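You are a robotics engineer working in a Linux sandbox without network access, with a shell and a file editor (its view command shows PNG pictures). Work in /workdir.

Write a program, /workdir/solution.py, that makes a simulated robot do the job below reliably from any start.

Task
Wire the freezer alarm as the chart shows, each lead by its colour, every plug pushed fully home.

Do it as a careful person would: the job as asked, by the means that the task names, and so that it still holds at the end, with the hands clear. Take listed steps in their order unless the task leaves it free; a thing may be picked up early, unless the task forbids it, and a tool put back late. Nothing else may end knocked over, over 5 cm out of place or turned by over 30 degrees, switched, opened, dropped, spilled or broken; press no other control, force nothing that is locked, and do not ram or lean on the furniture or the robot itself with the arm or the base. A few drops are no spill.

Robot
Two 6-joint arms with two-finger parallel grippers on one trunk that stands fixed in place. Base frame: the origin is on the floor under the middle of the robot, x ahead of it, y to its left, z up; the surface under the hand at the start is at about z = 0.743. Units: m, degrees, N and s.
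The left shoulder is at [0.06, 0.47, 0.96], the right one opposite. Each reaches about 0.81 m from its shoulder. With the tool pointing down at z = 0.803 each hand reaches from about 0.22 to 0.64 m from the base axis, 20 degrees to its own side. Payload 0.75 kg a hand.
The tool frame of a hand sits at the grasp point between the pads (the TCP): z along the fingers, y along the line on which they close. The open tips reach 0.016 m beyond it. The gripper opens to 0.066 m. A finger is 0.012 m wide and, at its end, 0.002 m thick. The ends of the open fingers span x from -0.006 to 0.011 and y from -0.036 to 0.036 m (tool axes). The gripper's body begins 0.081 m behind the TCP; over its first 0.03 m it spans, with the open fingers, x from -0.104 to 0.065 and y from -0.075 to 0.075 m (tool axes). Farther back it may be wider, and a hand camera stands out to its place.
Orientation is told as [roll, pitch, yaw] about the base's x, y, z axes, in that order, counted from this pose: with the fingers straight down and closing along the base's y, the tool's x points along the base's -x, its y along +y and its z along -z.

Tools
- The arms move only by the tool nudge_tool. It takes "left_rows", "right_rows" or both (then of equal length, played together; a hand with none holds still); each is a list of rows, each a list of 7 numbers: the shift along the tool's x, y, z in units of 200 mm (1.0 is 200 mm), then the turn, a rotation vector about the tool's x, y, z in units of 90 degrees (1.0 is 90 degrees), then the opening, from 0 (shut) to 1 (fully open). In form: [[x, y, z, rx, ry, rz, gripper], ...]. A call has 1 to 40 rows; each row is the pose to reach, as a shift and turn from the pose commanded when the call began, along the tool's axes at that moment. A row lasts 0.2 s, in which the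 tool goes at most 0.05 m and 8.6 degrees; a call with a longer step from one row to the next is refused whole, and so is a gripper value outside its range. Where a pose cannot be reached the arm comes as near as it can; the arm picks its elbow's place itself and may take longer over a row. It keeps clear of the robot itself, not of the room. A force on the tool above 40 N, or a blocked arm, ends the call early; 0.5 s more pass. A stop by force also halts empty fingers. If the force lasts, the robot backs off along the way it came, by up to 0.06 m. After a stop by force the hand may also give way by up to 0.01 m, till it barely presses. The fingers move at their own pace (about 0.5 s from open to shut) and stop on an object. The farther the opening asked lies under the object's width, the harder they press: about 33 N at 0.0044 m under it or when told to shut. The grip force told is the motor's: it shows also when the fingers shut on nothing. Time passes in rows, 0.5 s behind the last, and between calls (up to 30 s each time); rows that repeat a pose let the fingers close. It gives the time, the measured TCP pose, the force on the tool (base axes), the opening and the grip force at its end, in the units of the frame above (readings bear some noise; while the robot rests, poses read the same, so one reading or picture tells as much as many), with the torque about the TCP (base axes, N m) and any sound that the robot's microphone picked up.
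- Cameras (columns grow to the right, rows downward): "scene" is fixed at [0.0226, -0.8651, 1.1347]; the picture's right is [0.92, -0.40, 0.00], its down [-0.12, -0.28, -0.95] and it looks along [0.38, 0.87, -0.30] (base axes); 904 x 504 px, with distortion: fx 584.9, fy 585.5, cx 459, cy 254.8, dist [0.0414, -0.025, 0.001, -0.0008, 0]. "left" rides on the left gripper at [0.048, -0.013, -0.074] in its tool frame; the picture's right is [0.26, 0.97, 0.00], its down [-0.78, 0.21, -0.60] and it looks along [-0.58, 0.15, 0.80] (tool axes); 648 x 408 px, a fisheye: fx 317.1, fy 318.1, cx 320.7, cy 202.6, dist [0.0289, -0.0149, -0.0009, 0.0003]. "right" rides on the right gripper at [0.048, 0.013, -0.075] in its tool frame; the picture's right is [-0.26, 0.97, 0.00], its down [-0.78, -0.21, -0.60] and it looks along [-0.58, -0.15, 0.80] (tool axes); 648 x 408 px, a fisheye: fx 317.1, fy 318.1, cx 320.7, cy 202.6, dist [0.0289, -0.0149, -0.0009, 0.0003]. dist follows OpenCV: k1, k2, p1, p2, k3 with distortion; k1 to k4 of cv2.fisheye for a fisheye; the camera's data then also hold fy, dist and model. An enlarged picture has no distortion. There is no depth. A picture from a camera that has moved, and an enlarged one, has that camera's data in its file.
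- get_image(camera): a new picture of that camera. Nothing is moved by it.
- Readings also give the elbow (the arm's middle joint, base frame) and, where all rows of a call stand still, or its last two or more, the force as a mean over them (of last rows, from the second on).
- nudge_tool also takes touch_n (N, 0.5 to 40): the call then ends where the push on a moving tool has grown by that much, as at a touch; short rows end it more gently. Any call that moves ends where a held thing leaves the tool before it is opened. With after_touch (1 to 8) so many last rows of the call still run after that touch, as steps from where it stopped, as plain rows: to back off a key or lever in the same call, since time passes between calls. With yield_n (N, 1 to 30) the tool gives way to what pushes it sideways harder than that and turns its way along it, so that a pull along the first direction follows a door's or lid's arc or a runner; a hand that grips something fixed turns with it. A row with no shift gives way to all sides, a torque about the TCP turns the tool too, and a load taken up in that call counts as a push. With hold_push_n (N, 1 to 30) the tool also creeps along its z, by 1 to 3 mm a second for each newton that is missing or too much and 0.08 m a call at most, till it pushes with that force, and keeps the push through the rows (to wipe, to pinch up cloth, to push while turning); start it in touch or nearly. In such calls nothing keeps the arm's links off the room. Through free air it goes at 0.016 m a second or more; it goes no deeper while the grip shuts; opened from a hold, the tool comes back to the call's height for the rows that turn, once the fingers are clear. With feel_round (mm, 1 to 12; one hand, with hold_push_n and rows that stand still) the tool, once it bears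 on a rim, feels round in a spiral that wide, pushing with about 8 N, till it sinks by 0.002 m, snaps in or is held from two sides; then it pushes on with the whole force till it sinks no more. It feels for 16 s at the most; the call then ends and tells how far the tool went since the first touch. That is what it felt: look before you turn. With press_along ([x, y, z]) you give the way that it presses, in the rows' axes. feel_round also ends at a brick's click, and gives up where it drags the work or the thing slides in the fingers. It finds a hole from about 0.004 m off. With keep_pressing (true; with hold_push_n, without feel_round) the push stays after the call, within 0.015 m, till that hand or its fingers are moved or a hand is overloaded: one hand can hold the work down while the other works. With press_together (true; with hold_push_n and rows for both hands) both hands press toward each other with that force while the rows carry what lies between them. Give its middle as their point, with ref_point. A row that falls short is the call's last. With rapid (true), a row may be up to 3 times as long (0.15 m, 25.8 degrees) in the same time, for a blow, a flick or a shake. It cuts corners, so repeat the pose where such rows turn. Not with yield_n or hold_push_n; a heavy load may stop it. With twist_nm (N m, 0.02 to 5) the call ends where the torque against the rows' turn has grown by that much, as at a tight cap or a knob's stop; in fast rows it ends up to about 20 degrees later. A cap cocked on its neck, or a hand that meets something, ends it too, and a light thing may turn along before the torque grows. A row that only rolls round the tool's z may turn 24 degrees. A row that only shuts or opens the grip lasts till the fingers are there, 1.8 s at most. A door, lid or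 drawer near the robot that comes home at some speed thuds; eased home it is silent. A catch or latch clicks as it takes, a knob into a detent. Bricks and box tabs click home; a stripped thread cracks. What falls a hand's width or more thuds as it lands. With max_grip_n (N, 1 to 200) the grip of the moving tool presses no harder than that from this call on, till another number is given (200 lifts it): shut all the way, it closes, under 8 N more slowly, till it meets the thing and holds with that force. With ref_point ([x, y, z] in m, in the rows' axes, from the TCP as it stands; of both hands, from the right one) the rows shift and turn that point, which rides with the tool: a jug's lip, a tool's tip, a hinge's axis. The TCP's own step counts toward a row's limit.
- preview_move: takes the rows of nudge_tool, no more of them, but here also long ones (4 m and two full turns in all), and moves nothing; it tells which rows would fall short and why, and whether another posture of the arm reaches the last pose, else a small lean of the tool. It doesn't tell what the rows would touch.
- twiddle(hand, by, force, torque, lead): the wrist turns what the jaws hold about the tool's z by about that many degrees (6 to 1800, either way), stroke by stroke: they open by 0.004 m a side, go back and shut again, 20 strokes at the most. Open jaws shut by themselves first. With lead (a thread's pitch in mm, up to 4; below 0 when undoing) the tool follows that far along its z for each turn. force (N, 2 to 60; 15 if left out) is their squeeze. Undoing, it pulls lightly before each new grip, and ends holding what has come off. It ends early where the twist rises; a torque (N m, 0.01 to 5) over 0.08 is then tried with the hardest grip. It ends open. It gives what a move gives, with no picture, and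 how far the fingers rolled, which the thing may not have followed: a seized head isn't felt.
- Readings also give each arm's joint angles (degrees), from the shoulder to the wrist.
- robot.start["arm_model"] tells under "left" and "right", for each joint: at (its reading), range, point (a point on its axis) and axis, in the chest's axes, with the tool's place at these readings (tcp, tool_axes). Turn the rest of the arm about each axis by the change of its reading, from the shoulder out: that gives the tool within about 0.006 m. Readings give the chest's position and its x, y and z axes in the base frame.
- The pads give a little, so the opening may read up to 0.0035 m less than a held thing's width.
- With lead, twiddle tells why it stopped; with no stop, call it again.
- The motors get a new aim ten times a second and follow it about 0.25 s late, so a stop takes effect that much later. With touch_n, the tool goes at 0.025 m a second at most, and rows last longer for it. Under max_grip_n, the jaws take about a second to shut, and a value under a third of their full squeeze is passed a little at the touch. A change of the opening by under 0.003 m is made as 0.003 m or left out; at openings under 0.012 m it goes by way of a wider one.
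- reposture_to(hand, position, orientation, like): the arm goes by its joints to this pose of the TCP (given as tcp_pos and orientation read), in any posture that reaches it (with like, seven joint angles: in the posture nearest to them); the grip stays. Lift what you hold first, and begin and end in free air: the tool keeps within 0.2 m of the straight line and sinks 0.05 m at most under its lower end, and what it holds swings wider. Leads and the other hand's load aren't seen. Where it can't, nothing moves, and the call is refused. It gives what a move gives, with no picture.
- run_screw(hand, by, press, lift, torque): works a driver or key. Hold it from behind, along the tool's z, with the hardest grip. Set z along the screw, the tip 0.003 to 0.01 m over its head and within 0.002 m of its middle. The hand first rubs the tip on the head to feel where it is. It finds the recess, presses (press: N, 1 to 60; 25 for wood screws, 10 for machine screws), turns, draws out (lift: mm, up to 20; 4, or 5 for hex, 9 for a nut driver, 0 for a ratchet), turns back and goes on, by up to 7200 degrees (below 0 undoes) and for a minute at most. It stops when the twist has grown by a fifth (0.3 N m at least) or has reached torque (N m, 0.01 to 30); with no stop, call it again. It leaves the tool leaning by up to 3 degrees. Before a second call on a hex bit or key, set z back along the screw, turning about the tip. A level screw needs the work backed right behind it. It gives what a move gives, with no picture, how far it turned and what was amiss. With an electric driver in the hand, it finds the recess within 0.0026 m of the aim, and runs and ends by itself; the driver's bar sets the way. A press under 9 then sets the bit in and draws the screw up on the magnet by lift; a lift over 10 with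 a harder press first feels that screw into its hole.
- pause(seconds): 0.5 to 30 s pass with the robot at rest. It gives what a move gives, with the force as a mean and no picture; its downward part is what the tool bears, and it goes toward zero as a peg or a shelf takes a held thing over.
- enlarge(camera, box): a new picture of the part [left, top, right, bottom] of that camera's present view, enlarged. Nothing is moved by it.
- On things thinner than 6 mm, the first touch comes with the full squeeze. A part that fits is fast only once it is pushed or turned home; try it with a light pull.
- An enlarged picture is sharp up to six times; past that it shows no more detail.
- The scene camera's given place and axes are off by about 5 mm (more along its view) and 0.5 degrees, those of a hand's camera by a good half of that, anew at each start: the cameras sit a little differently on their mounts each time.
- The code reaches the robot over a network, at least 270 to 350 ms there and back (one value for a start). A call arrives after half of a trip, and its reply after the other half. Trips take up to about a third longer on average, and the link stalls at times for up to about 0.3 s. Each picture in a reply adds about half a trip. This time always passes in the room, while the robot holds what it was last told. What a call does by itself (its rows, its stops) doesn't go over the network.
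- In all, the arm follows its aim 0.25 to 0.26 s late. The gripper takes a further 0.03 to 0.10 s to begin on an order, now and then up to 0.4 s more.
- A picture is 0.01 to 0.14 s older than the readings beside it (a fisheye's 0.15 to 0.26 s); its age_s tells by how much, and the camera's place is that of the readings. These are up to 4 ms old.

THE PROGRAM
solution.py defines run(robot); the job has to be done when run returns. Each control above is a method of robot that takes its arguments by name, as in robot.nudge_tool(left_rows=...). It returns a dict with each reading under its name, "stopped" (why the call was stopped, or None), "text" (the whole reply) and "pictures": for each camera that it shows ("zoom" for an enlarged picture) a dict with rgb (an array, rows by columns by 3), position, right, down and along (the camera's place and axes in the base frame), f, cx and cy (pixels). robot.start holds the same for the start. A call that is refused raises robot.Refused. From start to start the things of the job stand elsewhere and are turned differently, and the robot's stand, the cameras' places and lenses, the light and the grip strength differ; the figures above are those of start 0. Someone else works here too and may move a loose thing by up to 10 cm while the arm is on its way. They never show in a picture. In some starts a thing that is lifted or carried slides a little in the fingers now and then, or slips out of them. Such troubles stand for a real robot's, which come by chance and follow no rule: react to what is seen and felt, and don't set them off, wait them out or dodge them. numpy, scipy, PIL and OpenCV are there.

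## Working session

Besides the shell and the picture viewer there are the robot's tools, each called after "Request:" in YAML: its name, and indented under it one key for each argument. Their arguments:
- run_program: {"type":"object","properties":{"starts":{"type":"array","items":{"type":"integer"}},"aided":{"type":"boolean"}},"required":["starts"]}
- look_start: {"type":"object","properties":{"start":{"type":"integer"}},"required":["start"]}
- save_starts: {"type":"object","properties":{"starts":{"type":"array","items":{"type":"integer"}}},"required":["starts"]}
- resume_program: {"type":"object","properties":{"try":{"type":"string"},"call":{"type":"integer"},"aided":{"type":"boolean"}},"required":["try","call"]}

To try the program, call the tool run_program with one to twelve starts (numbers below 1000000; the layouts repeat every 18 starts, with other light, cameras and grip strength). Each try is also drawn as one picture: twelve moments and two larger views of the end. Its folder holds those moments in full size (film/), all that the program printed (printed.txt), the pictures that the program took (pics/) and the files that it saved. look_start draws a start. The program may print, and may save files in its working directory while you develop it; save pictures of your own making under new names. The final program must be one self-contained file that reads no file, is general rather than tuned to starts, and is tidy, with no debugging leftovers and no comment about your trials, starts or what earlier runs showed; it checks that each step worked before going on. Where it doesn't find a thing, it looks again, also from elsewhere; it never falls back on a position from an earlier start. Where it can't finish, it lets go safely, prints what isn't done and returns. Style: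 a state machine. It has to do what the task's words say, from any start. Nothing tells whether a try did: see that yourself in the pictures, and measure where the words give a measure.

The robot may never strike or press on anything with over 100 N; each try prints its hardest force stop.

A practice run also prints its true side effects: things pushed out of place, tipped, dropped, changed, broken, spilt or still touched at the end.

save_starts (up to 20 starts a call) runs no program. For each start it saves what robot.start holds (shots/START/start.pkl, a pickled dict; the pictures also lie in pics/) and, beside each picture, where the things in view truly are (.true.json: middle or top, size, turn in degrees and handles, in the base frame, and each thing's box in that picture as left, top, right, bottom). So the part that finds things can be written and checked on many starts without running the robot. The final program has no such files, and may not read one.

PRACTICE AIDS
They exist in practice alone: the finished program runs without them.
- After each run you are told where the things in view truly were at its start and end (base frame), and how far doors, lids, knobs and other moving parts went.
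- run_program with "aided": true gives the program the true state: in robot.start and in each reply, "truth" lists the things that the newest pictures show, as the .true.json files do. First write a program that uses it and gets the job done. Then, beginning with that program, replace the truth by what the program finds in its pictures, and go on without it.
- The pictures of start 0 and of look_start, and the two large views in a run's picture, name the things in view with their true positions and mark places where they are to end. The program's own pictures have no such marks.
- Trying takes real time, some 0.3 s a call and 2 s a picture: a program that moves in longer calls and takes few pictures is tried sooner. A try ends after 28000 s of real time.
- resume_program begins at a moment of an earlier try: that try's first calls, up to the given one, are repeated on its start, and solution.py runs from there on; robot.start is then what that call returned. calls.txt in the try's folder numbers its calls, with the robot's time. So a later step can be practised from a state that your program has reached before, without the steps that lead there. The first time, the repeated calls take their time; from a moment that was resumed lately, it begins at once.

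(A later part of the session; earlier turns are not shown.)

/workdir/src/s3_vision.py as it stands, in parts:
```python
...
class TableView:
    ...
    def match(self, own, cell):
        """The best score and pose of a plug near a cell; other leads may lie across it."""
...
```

```bash
cd /workdir; cat > summ.py <<'E'
import sys,re,glob
def summ(d,lo=0,hi=1e9):
    out=[];cur=None;st='';tip='';push='';snap='';first=False
    sq=lambda s:re.sub(r'\s+',' ',s).replace('[ ','[').replace(' ]',']')
    for l in open(d+'/printed.txt'):
        l=l.rstrip(); m=re.match(r'#(\d+) +(.*)',l)
        if not m:
            if not l.startswith('The ') and out: out[-1][1]+=' !!'+l[:105]
            elif not l.startswith('The '): print(l)
            continue
        n,t=int(m[1]),re.sub(r'(\d\.\d)\d',r'\1',sq(m[2]))
        if t.startswith('JOB'): out.append([n,re.sub(r'\.\d*','',t[4:]).replace('the ','')]); first=True
        elif t.startswith('STATE'):
            if st=='push' and out: out[-1][1]+=f' | in{tip}{snap} {push}'; snap=push=''
            st=t[6:]
            if st in('inspect',): out.append([n,st])
            if st in('regrip',): out[-1][1]+=' REGRIP'
        elif t.startswith('TIP'): tip=t[4:t.index(']')+1]
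        elif t.startswith('push'):
            push=t[5:t.index(' w ')]
            if 'snap' in t: snap=' snap@'+t.split('[')[1].split()[0]
        elif t.startswith('held') and first: out[-1][1]+=' | held '+t[14:].replace('width','w').replace('tilt ','t'); first=False
        elif t.startswith('SEATED'): v=t[t.index('[')+1:-1].split(); out[-1][1]+=f' S#{n}({v[0]},{v[2]},p{v[4]})'
        elif ('leant' in t or 'TIGHT' in t) and out: out[-1][1]+=f' !!#{n}'+t[:60]
    for n,t in out:
        if lo<=n<=hi: print(f'#{n}',t)
for d in sorted(glob.glob(f'/workdir/runs/{sys.argv[1]}')): print('==',d); summ(d,*map(int,sys.argv[2:]))
E
python3 summ.py 016_start0 0 900 | cut -c1-420; python3 summ.py 016_start17 0 1300| cut -c1-520
```

```text
== /workdir/runs/016_start0
#53 red [-108 -259] -100 -> BATTERY box right tilt 30 roll 0 along -13 cost 12 | held [-11.9 0.1 -3.1] t28.8 w 11.5 | in[0.2 1.3 -0.0] snap@7.3 22.0 [9.3 -0.2 1.0] F 28.1 S#96(-1.0,1.0,p3.2) REGRIP !!regrip: the red plug is not where it was expected !!lay_down: the right arm was stopped: stopped in row 4 (right hand): the held thing left the tool; the com
#112 red [-62 52] 76 -> alarm's DC IN right tilt 30 roll -16 along -14 cost 33 | held [-12.0 0.1 2.6] t29.3 w 11.3 !!grasp: the red plug sits badly in the fingers
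#139 red [-114 35] 84 -> alarm's DC IN right tilt 30 roll 0 along -13 cost 5 | held [-14.2 0.2 -0.9] t26.9 w 11.5 !!push: the right arm was stopped: stopped in row 1 (right hand): the arm was blocked; the commanded pose i | in[3.0 0.2 -1.0] 24.0 [9.4 -0.1 2.2] F 28.3
#194 red [-107 -87] -20 -> alarm's DC IN right tilt 12 roll 0 along -13 cost 40 SPOT [-97 -157] -30 | held [-13.3 0.0 -5.4] t11.3 w 11.5
#221 red [-68 -92] -12 -> alarm's DC IN right tilt 30 roll 0 along -13 cost 4 | held [-13.0 0.0 -2.0] t28.3 w 11.5 !!push: the right arm was stopped: stopped in row 1 (right hand): the arm was blocked; the commanded pose i | in[2.6 0.6 -0.2] 24.0 [8.8 -0.7 1.4] F 27.1 !!lay_down: the right arm was stopped: stopped in row 3 (right hand): the force on the tool passed its limi
#272 purple [-105 62] 84 -> alarm's BELL right tilt 30 roll 0 along -13 cost 16 | held [-13.5 0.0 -3.0] t27.4 w 11.5 !!push: the right arm was stopped: stopped in row 2 (right hand): the arm was blocked; the commanded pose i | in[3.4 0.1 -0.3] 20.0 [11.2 -0.1 0.5] F 22.6 !!lay_down: the right arm was stopped: stopped in row 3 (right hand): the force on the tool passed its limi
#322 purple [-74 -407] -68 -> BELL box right tilt 30 roll 0 along -13 cost 6 | held [-17.7 0.2 -1.6] t27.6 w 11.5 !!carry: the labels are not where they were expected
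#351 purple [-102 -283] 20 -> BELL box right tilt 24 roll -16 along -14 cost 16 | held [-13.2 0.1 -0.6] t22.8 w 11.3 !!carry: the labels are not where they were expected
#380 purple [-110 -279] 12 -> BELL box right tilt 0 roll 0 along -14 cost 40 SPOT [-96 -275] 0 | held [-15.5 0.0 -5.5] t1.5 w 11.5
#404 purple [-108 -277] 12 -> BELL box right tilt 30 roll -8 along -14 cost 13 | held [-12.3 0.1 -1.3] t28.7 w 11.5 !!carry: too little of the thing is in view
#433 yellow [-127 -50] -92 -> alarm's B left tilt 30 roll 0 along -13 cost 13 | held [-15.1 -0.3 -0.8] t26.3 w 11.5 | in[2.4 0.7 -0.1] snap@14.3 22.0 [15.4 0.5 -0.9] F 23.8 S#476(2.6,-0.5,p-1.5)
#485 yellow [-114 373] 76 -> WHITE FREEZER box left tilt 30 roll 0 along -13 cost 4 | held [-14.8 -0.3 -2.4] t28.5 w 11.5 | in[3.3 0.0 -0.1] snap@15.4 30.0 [16.2 0.5 -0.6] F 35.1 S#532(2.2,-0.3,p-2.2)
#541 orange [-155 378] 84 -> LAMP box left tilt 24 roll 0 along -13 cost 9 | held [-14.6 -0.2 -2.5] t21.0 w 11.5 !!carry: the labels are not where they were expected
#570 orange [-105 361] 4 -> LAMP box left tilt 18 roll 8 along -13 cost 15 | held [-14.8 -0.3 -0.6] t14.1 w 11.5 !!carry: too little of the thing is in view
#599 orange [-104 359] 4 -> LAMP box left tilt 12 roll 0 along -13 cost 40 SPOT [-97 357] 30 | held [-14.1 -0.3 -2.5] t8.4 w 11.5
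#623 orange [-107 355] 20 -> LAMP box left tilt 18 roll 0 along -13 cost 11 | held [-13.9 -0.3 -2.8] t15.2 w 11.5 !!carry: the labels are not where they were expected
#655 orange [-229 -142] -84 -> alarm's LAMP right tilt 30 roll -8 along -14 cost 11 | held [-13.4 0.0 -1.7] t28.4 w 11.5 !!push: the right arm was stopped: stopped in row 1 (right hand): the arm was blocked; the commanded pose i | in[2.1 -0.0 -0.0] 22.0 [9.6 -0.1 0.6] F 33.4 !!lay_down: the right arm was stopped: stopped in row 3 (right hand): the force on the tool passed its limi
#705 orange [-181 21] -52 -> alarm's LAMP left tilt 24 roll 0 along -13 cost 38 !!grasp: the orange plug is not where it was expected
#718 orange [-181 22] -52 -> alarm's LAMP right tilt -12 roll 20 along -13 cost 43 SPOT [-137 -57] -30 !!grasp: the orange plug is not where it was expected
#731 orange [-154 12] 164 -> alarm's LAMP right tilt 24 roll -16 along -14 cost 23 !!grasp: the orange plug is not where it was expected
#746 green [-185 93] 92 -> alarm's A left tilt 24 roll 0 along -13 cost 10 | held [-13.3 -0.2 -3.0] t22.4 w 11.5 | in[3.6 0.2 -0.2] snap@16.2 28.0 [17.5 0.5 -0.8] F 35.5 S#791(2.0,-0.3,p-1.7)
#800 green [-168 -339] -92 -> BLACK FREEZER box right tilt 24 roll 0 along -13 cost 8 | held [-11.1 0.0 -3.5] t25.9 w 11.5 !!carry: too little of the thing is in view
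#829 green [-110 -184] -4 -> BLACK FREEZER box right tilt 30 roll 0 along -13 cost 4 | held [-11.0 0.0 -3.3] t29.4 w 11.5 | in[1.5 -0.0 0.0] snap@13.4 28.0 [14.2 -0.5 0.6] F 30.4 S#875(-0.5,0.8,p2.4)
#884 orange [-104 369] 36 -> LAMP box left tilt 24 roll 0 along -13 cost 10 | held [-15.1 -0.3 -2.6] t20.7 w 11.5 !!carry: too little of the thing is in view
== /workdir/runs/016_start17
#53 purple [-110 -275] -92 -> BELL box right tilt 30 roll 0 along -13 cost 8 | held [-11.9 0.1 -3.0] t28.9 w 11.5 | in[1.9 0.0 -0.1] snap@13.2 26.0 [14.5 -1.0 0.5] F 27.4 S#98(-0.6,0.8,p3.2)
#107 purple [-97 138] 84 -> alarm's BELL left tilt 24 roll 0 along -13 cost 13 | held [-12.0 -0.1 -3.3] t24.7 w 11.5 | in[2.1 -0.8 -0.9] 6.0 [1.6 -1.1 -0.8] F 12.2 | in[1.4 -1.9 0.1] 6.0 [1.4 -1.8 1.0] F 16.0 | in[0.7 -2.5 3.2] 6.0 [0.7 -3.5 3.6] F 11.3 | in[1.9 -1.0 -1.1] snap@15.1 20.0 [15.1 -1.6 -0.2] F 24.2 S#195(1.3,-0.2,p-0.8)
#204 yellow [-110 321] 84 -> WHITE FREEZER box left tilt 30 roll 0 along -13 cost 4 | held [-14.7 -0.2 -1.8] t28.2 w 11.3 | in[0.7 -1.0 -0.2] snap@13.4 22.0 [14.2 -0.8 0.8] F 28.5 S#249(0.8,0.1,p1.2)
#258 yellow [-131 -103] -84 -> alarm's B left tilt 30 roll 0 along -13 cost 13 | held [-12.8 -0.0 -3.4] t28.1 w 11.5 !!push: the left arm was stopped: stopped in row 1 (left hand): the arm was blocked; the commanded pose is  | in[1.5 -0.1 -0.3] 20.0 [9.2 -0.8 0.7] F 23.1 !!lay_down: the left arm was stopped: stopped in row 3 (left hand): the force on the tool passed its limit 
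#307 yellow [-40 268] 36 -> alarm's B left tilt 30 roll 0 along -13 cost 4 !!grasp: the yellow plug is not where it was expected
#320 yellow [-39 270] 36 -> alarm's B left tilt 24 roll 0 along -13 cost 40 SPOT [-97 232] 30 !!grasp: the yellow plug is not where it was expected
#333 yellow [-144 44] -44 -> alarm's B left tilt 24 roll 0 along -13 cost 7 !!grasp: the yellow plug is not where it was expected
#346 orange [-146 374] 84 -> LAMP box left tilt 30 roll 0 along -13 cost 10 | held [-13.5 -0.1 -3.1] t29.3 w 11.5 | in[-1.3 -1.0 -3.3] 6.0 [-1.4 -1.4 -3.7] F 14.7 | in[-1.1 0.5 -0.5] 6.0 [-0.9 0.0 -0.2] F 13.8 | in[2.3 -0.0 0.6] snap@11.7 18.0 [12.5 -0.5 1.4] F 26.8 S#417(-1.3,0.8,p1.6) REGRIP | in[12.3 -0.1 0.4] 28.0 [13.1 -1.1 0.2] F 34.2 S#441(-1.2,0.8,p1.9) REGRIP | in[12.2 -0. 0.4] 30.0 [13.7 -0.9 0.4] F 34.2 S#466(-1.0,0.8,p2.4) REGRIP | in[12.1 -0.0 0.3] 32.0 [13.4 -0.8 0.6] F 33.0 S#492(-0.9,0.8,p2.6) REGRI
#653 red [-155 -257] -84 -> BATTERY box right tilt 30 roll 0 along -13 cost 11 | held [-11.6 0.1 -3.5] t29.0 w 11.5 | in[-0.0 0.3 -0.9] 6.0 [1.5 0. 0.8] F 8.7 | in[-1.1 0.0 -0.5] 6.0 [0.5 0.2 1.2] F 13.3 | in[-0.8 0.6 -0.0] 6.0 [-0.9 0.6 0.4] F 17.4 | in[-1.0 0.4 -1.2] 6.0 [-0.8 0.3 -0.9] F 15.5 | in[-1.2 2.3 -2.7] 6.0 [-1.4 1.9 -2.6] F 12.9 | in[-0.3 -0.2 -0.8] 6.0 [0.3 0.1 0.1] F 12.7 | in[-0.5 1.1 0.6] 6.0 [0.0 0.7 1.6] F 13.0 | in[-0.5 0.1 -5.9] 6.0 [-0.7 -0.2 -6.1] F 13.0 !!back_off: the pin does not find the 
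#802 red [-110 -388] -12 -> BATTERY box right tilt 18 roll -16 along -14 cost 22 | held [-12.2 0.1 -1.6] t18.3 w 11.3 !!carry: the labels are not where they were expected
#831 red [-106 -387] -12 -> BATTERY box right tilt -12 roll 30 along -13 cost 39 SPOT [-117 -382] -30 | held [-11.9 0.1 1.1] t-13.6 w 11.3
#858 red [-133 -381] -20 -> BATTERY box right tilt 30 roll -8 along -14 cost 18 | held [-12.6 0.2 -1.4] t29.7 w 11.5 | in[-0.7 1. -1.2] 6.0 [-0.2 0.6 -0.1] F 13.8 | in[-1.3 1.0 -0.8] 6.0 [-0.5 0.5 -0.3] F 14.9 | in[-0.3 0.7 -0.0] 6.0 [1.1 0.0 0.8] F 14.9 | in[-1.1 0.3 -1.4] 6.0 [-1.3 0.3 -1.3] F 15.7 | in[-0.5 1.2 -0.1] 6.0 [1.2 0.4 1.2] F 10.3 | in[-0.5 -0.6 -1.0] 6.0 [0.5 -0.2 0.4] F 10.3 | in[0.5 0.7 0.8] 6.0 [1.5 0.1 1.3] F 13.6 | in[-0.8 0.6 -3.2] 6.0 [-1.1 0.4 -2.6] F 9.3 !!back_off: the pin does not find the
#1008 red [-202 39] 92 -> alarm's DC IN right tilt 30 roll 8 along -17 cost 33 | held [-20.2 0.4 1.4] t27.2 w 11.7 !!grasp: the red plug sits badly in the fingers !!#1020TIGHT PATH 3.8
#1032 red [-201 36] 92 -> alarm's DC IN right tilt 30 roll 8 along -20 cost 25 | held [-19.3 0.0 -1.4] t25.7 w 11.5 | in[2.7 0.7 -1.5] snap@11.7 30.0 [24.3 -1.6 3.1] F 34.4 S#1081(1.5,-0.5,p-0.1)
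#1090 red [-74 -429] -44 -> BATTERY box right tilt 30 roll 0 along -13 cost 11 | held [-10.5 0.1 -3.0] t30.6 w 11.3 | in[-0.9 0.2 -0.1] 6.0 [-1.0 0.2 -0.3] F 14.8 | in[-1.6 0.2 -0.7] 6.0 [-0.7 0.0 0.0] F 13.9 | in[-0.7 1.1 0.5] 6.0 [0.3 0.6 1.4] F 10.7 | in[-2.0 1.1 -1.0] 6.0 [-2.2 1.3 -0.7] F 14.1 | in[-1.2 1.2 -0.9] 6.0 [1.1 0.3 1.1] F 10.6 | in[-1.2 -0.7 -1.6] 6.0 [-1.3 -0.6 -1.0] F 16.4 | in[-1.5 -1.3 -0.3] 6.0 [-0.2 -0.3 0.7] F 10.9 | in[-1.0 -1.2 -6.7] 6.0 [-0.8 -1.4 -6.4] F 11.6 !!back_off: the pin does not 
#1241 yellow [-147 44] -52 -> alarm's B left tilt 24 roll 0 along -13 cost 7 !!grasp: the yellow plug is not where it was expected
#1254 orange [-232 -153] -132 -> alarm's LAMP right tilt 18 roll -24 along -14 cost 30 | held [-15.3 0.1 -0.1] t17.0 w 11.3 !!align: the plug has slid in the fingers
#1292 orange [-106 -53] -4 -> alarm's LAMP right tilt 30 roll 0 along -13 cost 4 | held [-12.4 0.1 -3.4] t27.9 w 11.3 !!push: the right arm was stopped: stopped in row 1 (right hand): the arm was blocked; the commanded pose i | in[0.9 0.6 -0.4] snap@12.7 26.0 [13.5 -1.5 0.4] F 27.1 !!lay_down: the right arm was stopped: stopped in row 3 (right hand): the force on the tool passed its limi
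```

```bash
cd /workdir/src && wc -l *.py && cat s1_geometry.py s2_model.py
```

```text
     9 build.py
    53 hook.py
    18 off.py
    79 s1_geometry.py
   198 s2_model.py
   476 s3_vision.py
   269 s4_arm.py
   143 s5_planning.py
   456 s6_wiring.py
  1674 sol.py
     6 t1.py
    38 t2.py
    13 t3.py
    26 t4.py
    25 t5.py
     1 x1.py
  3484 total
"""Wire the freezer alarm as its chart shows, with every plug pushed fully home.

Lengths are in millimetres. Poses are 4 x 4 matrices, most of them in the board's frame: its origin
is the alarm unit's middle socket, x runs into the sockets, y to the left and z up. A plug's frame
sits where the pin leaves the body, with x along the pin. The state machine is the class Wiring.
"""
import itertools
from collections import Counter
from dataclasses import dataclass

import cv2
import numpy as np
from scipy.optimize import least_squares, linear_sum_assignment
from scipy.spatial import KDTree
from scipy.spatial.transform import Rotation


class Setback(Exception):
    """A step did not work out; the state machine decides how to go on."""


# ---------------------------------------------------------------------------------------------
# Poses
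# ---------------------------------------------------------------------------------------------

def frame(rotation, position):
    pose = np.eye(4)
    pose[:3, :3], pose[:3, 3] = rotation, position
    return pose


def shift(x=0.0, y=0.0, z=0.0):
    return frame(np.eye(3), (x, y, z))


def turn(axis, degrees):
    i, j = {"x": (1, 2), "y": (2, 0), "z": (0, 1)}[axis]
    pose = np.eye(4)
    pose[i, i] = pose[j, j] = np.cos(np.radians(degrees))
    pose[j, i] = np.sin(np.radians(degrees))
    pose[i, j] = -pose[j, i]
    return pose


def invert(pose):
    return frame(pose[:3, :3].T, -pose[:3, :3].T @ pose[:3, 3])


def apply(pose, points):
    return np.asarray(points, float) @ pose[:3, :3].T + pose[:3, 3]


def from_vector(vector):
    """The pose for a shift and a rotation vector in degrees."""
    return frame(Rotation.from_rotvec(np.radians(vector[3:])).as_matrix(), vector[:3])


def to_vector(pose):
    return np.r_[pose[:3, 3], np.degrees(Rotation.from_matrix(pose[:3, :3]).as_rotvec())]


def heading(pose):
    """The direction of a pose's x axis as seen from above, in degrees."""
    return np.degrees(np.arctan2(pose[1, 0], pose[0, 0]))


def unit(vectors):
    return vectors / (np.linalg.norm(vectors, axis=-1, keepdims=True) + 1e-12)


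def grid(*axes):
    return np.stack(np.meshgrid(*axes, indexing="ij"), -1).reshape(-1, len(axes)).astype(float)


def fill(low, high, step):
    """Points that fill a box, corners included."""
    return grid(*(np.linspace(a, b, int(np.ceil((b - a) / step)) + 1) for a, b in zip(low, high)))


# ---------------------------------------------------------------------------------------------
# The things of the job
# ---------------------------------------------------------------------------------------------

@dataclass(frozen=True)
class Socket:
    name: str
    y: float
    on_alarm: bool
    radius: float = 2.2
    depth: float = 14.0

    @property
    def mouth(self):
        return shift(y=self.y)

    def __str__(self):
        return f"the alarm's {self.name}" if self.on_alarm else f"the {self.name} box"


SOCKETS = (
    Socket("LAMP", 360, False), Socket("WHITE FREEZER", 220, False),
    Socket("A", 90, True), Socket("B", 45, True), Socket("BELL", 0, True),
    Socket("LAMP", -45, True), Socket("DC IN", -90, True, 3.25, 10.0),
    Socket("BLACK FREEZER", -180, False), Socket("BELL", -280, False),
    Socket("BATTERY", -380, False, 3.25, 10.0),
)
BOXES = {
    "lamp": ((0, 325, -30), (68, 395, 33)),
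    "dome": ((16, 342, 33), (52, 378, 72)),
    "white": ((0, 179, -30), (60, 261, 37)),
    "white probe": ((22, 212, 37), (38, 228, 77)),
    "alarm": ((0, -119, -30), (80, 119, 62)),
    "black": ((0, -221, -30), (60, -139, 37)),
    "black probe": ((22, -188, 37), (38, -172, 77)),
    "bell": ((0, -316, -30), (70, -244, 43)),
    "battery": ((0, -416, -30), (85, -344, 37)),
    "board": ((-8, -440, -45), (98, 425, -30)),
    "chart": ((120, -360, -45), (350, 360, 330)),
}
TABLE_Z = -45.0
TABLE_HEIGHT = 740.0
WORK_AREA = ((-297, -628), (40, 628))
PLUG_RADIUS = 6.5
PLUG_Z = TABLE_Z + PLUG_RADIUS
PLUG_MIDDLE = -14.0
PLUG_BODY = ((0, 5.8), (-0.2, 6.3), (-0.7, 6.5), (-26.7, 6.5), (-27.35, 6.33), (-27.83, 5.85),
             (-28, 5.2))
PLUG_SLEEVE = ((-28, 4.2), (-38, 3.05))
PLUG_PIN = ((0, 3.2), (14, 3.2))
PLUG_CORD = ((-38, 2.4), (-52, 4.0))

# Lowest and highest hue in degrees, and least saturation.
LEAD_COLOURS = {
    "red": (-20, 12, 0.5), "orange": (12, 36, 0.5), "yellow": (38, 70, 0.45),
    "green": (95, 170, 0.4), "purple": (250, 310, 0.35),
}
COLOURS = {**LEAD_COLOURS, "blue": (195, 240, 0.5), "wood": (20, 50, 0.25)}

# Text, y of its middle, z of its base line, height, width, and whether it is light on dark.
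LABELS = (
    ("LAMP", 360.35, 12.72, 14.25, 57.62, True), ("WHITE", 220.35, 24.38, 8.72, 40.34, False),
    ("FREEZER", 220.33, 10.68, 8.78, 58.42, False), ("A", 90.22, 12.19, 12.87, 13.55, False),
    ("B", 45.3, 12.23, 12.93, 13.45, False), ("BELL", 0.26, 13.84, 9.77, 37.0, False),
    ("LAMP", -44.69, 14.2, 9.02, 36.78, False), ("DC IN", -89.65, 14.02, 9.41, 37.22, False),
    ("Frostrell", 88.0, 43.83, 7.22, 41.43, False), ("FREEZER", 37.52, 43.83, 7.22, 48.37, False),
    ("ALARM", -7.74, 43.83, 7.22, 37.31, False), ("BLACK", -179.76, 24.28, 8.85, 43.85, True),
    ("FREEZER", -179.76, 10.62, 8.85, 58.45, True), ("BELL", -279.86, 16.52, 16.3, 61.47, True),
    ("BATTERY", -379.88, 17.3, 9.35, 61.69, True),
)

# The typeface at a height of 100: each letter's advance, outline and holes.
GLYPHS = {
    "A": (105.0, "101,0 80,0 72,26 33,26 25,0 4,0 40,100 65,100 | 52,85 38,41 67,41"),
    "B": (105.0, "91,10 80,3 71,1 10,0 10,100 67,99 80,96 86,91 92,82 91,67 84,57 74,53 87,49 "
                 "97,38 98,24 96,16 | 71,67 71,76 66,82 57,84 31,84 31,60 60,60 66,62 | 77,34 "
                 "72,41 63,44 31,44 31,16 69,17 76,24"),
    "C": (105.0, "67,-1 49,-1 29,5 19,12 9,29 6,50 9,72 19,88 34,98 56,101 76,98 91,89 100,74 "
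                 "81,69 76,77 70,82 62,85 51,85 37,79 30,69 27,56 28,40 32,27 40,19 52,15 68,17 "
                 "77,23 83,34 101,27 94,15 87,8 80,4"),
    "D": (105.0, "85,87 95,72 99,51 96,32 88,17 79,8 64,2 10,0 10,100 61,99 75,94 | 63,80 50,84 "
                 "31,84 31,16 53,16 61,19 67,23 74,32 78,46 77,61 72,72"),
    "E": (96.9, "10,0 10,100 88,100 88,84 31,84 31,59 84,59 84,43 31,43 31,16 91,16 91,0"),
    "F": (88.8, "83,100 83,84 31,84 31,53 82,53 82,37 31,37 31,0 10,0 10,100"),
    "H": (105.0, "95,0 74,0 74,43 31,43 31,0 10,0 10,100 31,100 31,60 74,60 74,100 95,100"),
    "I": (40.4, "10,0 10,100 31,100 31,0"),
    "K": (105.0, "104,0 79,0 43,46 31,36 31,0 10,0 10,100 31,100 31,55 76,100 100,100 57,58"),
    "L": (88.8, "84,0 10,0 10,100 31,100 31,16 84,16"),
    "M": (121.1, "111,0 93,0 93,82 68,0 53,0 27,82 28,0 10,0 10,100 38,100 61,25 83,100 111,100"),
    "N": (105.0, "95,0 71,0 27,77 28,0 10,0 10,100 34,100 78,22 77,100 95,100"),
    "P": (96.9, "82,92 90,82 92,73 91,59 86,49 78,41 66,36 31,35 31,0 10,0 10,100 60,100 75,96 "
                "| 69,77 58,83 31,84 31,51 56,51 65,54 70,63"),
    "R": (105.0, "102,0 78,0 55,38 31,38 31,0 10,0 10,100 71,99 80,97 90,90 97,75 96,60 87,48 "
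                 "75,42 | 74,77 63,83 31,84 31,54 61,54 70,57 75,65"),
    "T": (88.8, "87,100 87,84 55,84 55,0 34,0 34,84 2,84 2,100"),
    "W": (137.2, "111,0 86,0 69,79 50,0 25,0 0,100 21,100 39,20 57,100 81,100 98,20 116,100 "
                 "137,100"),
    "Y": (96.9, "59,0 38,0 38,41 2,100 24,100 48,58 73,100 95,100 59,41"),
    "Z": (88.8, "85,0 4,0 4,15 58,84 10,84 10,100 82,100 82,85 28,16 85,16"),
    "r": (56.6, "10,0 10,77 29,77 29,60 35,72 39,76 46,78 54,77 54,61 46,62 39,60 32,51 30,41 "
                "30,0"),
    "o": (88.8, "83,38 81,22 73,9 60,1 44,-1 28,1 16,9 8,22 6,38 8,55 16,68 28,76 44,78 61,76 "
                "73,68 81,55 | 52,63 39,64 35,62 29,53 27,38 28,27 33,17 39,13 49,13 54,15 "
                "60,24 62,38 61,50 58,58"),
    "s": (80.8, "69,7 55,0 35,-1 19,2 9,10 5,19 23,22 28,14 41,12 51,13 56,19 56,24 52,27 22,35"
                " 11,44 9,51 8,59 10,65 17,72 27,77 45,78 57,76 68,69 73,58 55,56 51,63 41,65 "
                "30,63 26,57 28,53 31,51 59,43 70,36 74,30 75,22 74,16"),
    "t": (48.4, "30,-1 22,0 16,4 13,10 11,63 2,63 2,77 12,77 19,95 31,95 31,77 46,77 46,63 "
                "31,63 32,19 36,13 47,13 47,1"),
    "e": (80.8, "42,-1 26,1 15,9 8,21 6,39 8,56 15,68 27,76 42,78 56,75 67,67 74,54 76,35 27,35"
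                " 30,20 38,13 49,13 53,16 56,21 75,19 67,8 56,1 | 27,47 57,47 52,61 48,64 42,66"
                " 35,64 31,61"),
    "l": (40.4, "10,0 10,105 30,105 30,0"),
    " ": (40.4, ""),
}
KERNING = {"AT": -10.8, "RY": -5.4, " A": -8.0}


def set_text(text):
    """The text's outlines, each with a flag for holes, and its width."""
    outlines, x = [], 0.0
    for index, letter in enumerate(text):
        advance, shape = GLYPHS[letter]
        for number, part in enumerate(filter(None, shape.split("|"))):
            corners = np.array([corner.split(",") for corner in part.split()], float)
            outlines.append((corners + (x, 0), number > 0))
        x += advance + KERNING.get(text[index:index + 2], 0)
    return outlines, x


def trace(corners, step, closed=True):
    """Evenly spaced points along a polyline, with its direction at each."""
    corners = np.vstack([corners, corners[:1]]) if closed else np.asarray(corners, float)
    sides = np.diff(corners, axis=0)
    ends = np.r_[0, np.cumsum(np.linalg.norm(sides, axis=1))]
    along = np.arange(step / 2, ends[-1], step)
    side = np.searchsorted(ends, along) - 1
    directions = unit(sides[side])
    return corners[side] + directions * (along - ends[side])[:, None], directions


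def face_edges():
    """Points on the edges of all labels and sockets, with normals toward the lighter side."""
    loops = []
    for text, middle, base, height, width, light in LABELS:
        outlines, length = set_text(text)
        for corners, hole in outlines:
            y = middle - (corners[:, 0] / length - 0.5) * width
            loops.append((np.c_[y, base + corners[:, 1] * height / 100], light != hole))
    angles = np.linspace(0, 2 * np.pi, 24, endpoint=False)
    for socket in SOCKETS:
        loops.append((socket.radius * np.c_[np.cos(angles), np.sin(angles)] + (socket.y, 0), False))
    points, normals = [], []
    for corners, light in loops:
        along, directions = trace(corners, 0.8)
        inward = np.sign(cv2.contourArea(np.float32(corners), True))
        points.append(along)
        normals.append(directions[:, ::-1] * (-1, 1) * (inward if light else -inward))
    return tuple(np.insert(np.vstack(part), 0, 0, axis=1) for part in (points, normals))


FACE_POINTS, FACE_NORMALS = face_edges()


def revolve(profile):
    """The corners of a solid of revolution about x."""
    angles = np.linspace(0, 2 * np.pi, 40, endpoint=False)
    return np.vstack([np.c_[np.full(40, x), radius * np.cos(angles), radius * np.sin(angles)]
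                      for x, radius in profile])


# ---------------------------------------------------------------------------------------------
# The hand, in its tool frame
# ---------------------------------------------------------------------------------------------

TOOL_DOWN = np.diag([-1.0, 1.0, -1.0, 1.0])
FULL_OPENING = 66.0
TIP_Z = 16.0
TIP_HALF_WIDTH = 5.0
FINGER_END = ((8.05, 9.1, 0), (4.94, 1.42, 16.5), (4.94, -0.07, 16), (-4.94, -0.07, 16),
              (-10.5, 1.47, 0))
HAND_BODY = np.vstack([fill(low, high, 13) for low, high in (
    ((-22, -76, -98), (22, 76, -74)), ((-35, -25, -133), (34, 25, -90)),
    ((-112, -21, -132), (-55, 21, -85)), ((45, -23, -98), (66, 23, -76)),
    ((-28, -28, -230), (28, 28, -133)))])
PLATFORM = ((-400, -625, 785), (180, 625, 836))


def finger_points(opening, side):
    """Points on the long edges of one finger."""
    z, stations = np.linspace(TIP_Z, -74, 16), (-75, -50, -35, TIP_Z)
    inner = (22, 28, 22.8, TIP_HALF_WIDTH), (6, 6, 4.6, 0)
    outer = (18, 20, 16.6, TIP_HALF_WIDTH), (27, 28, 26, 1.5)
    return np.vstack([np.c_[edge * np.interp(z, stations, x),
                            side * (opening / 2 + np.interp(z, stations, y)), z]
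                      for edge in (-1, 1) for x, y in (inner, outer)])
```

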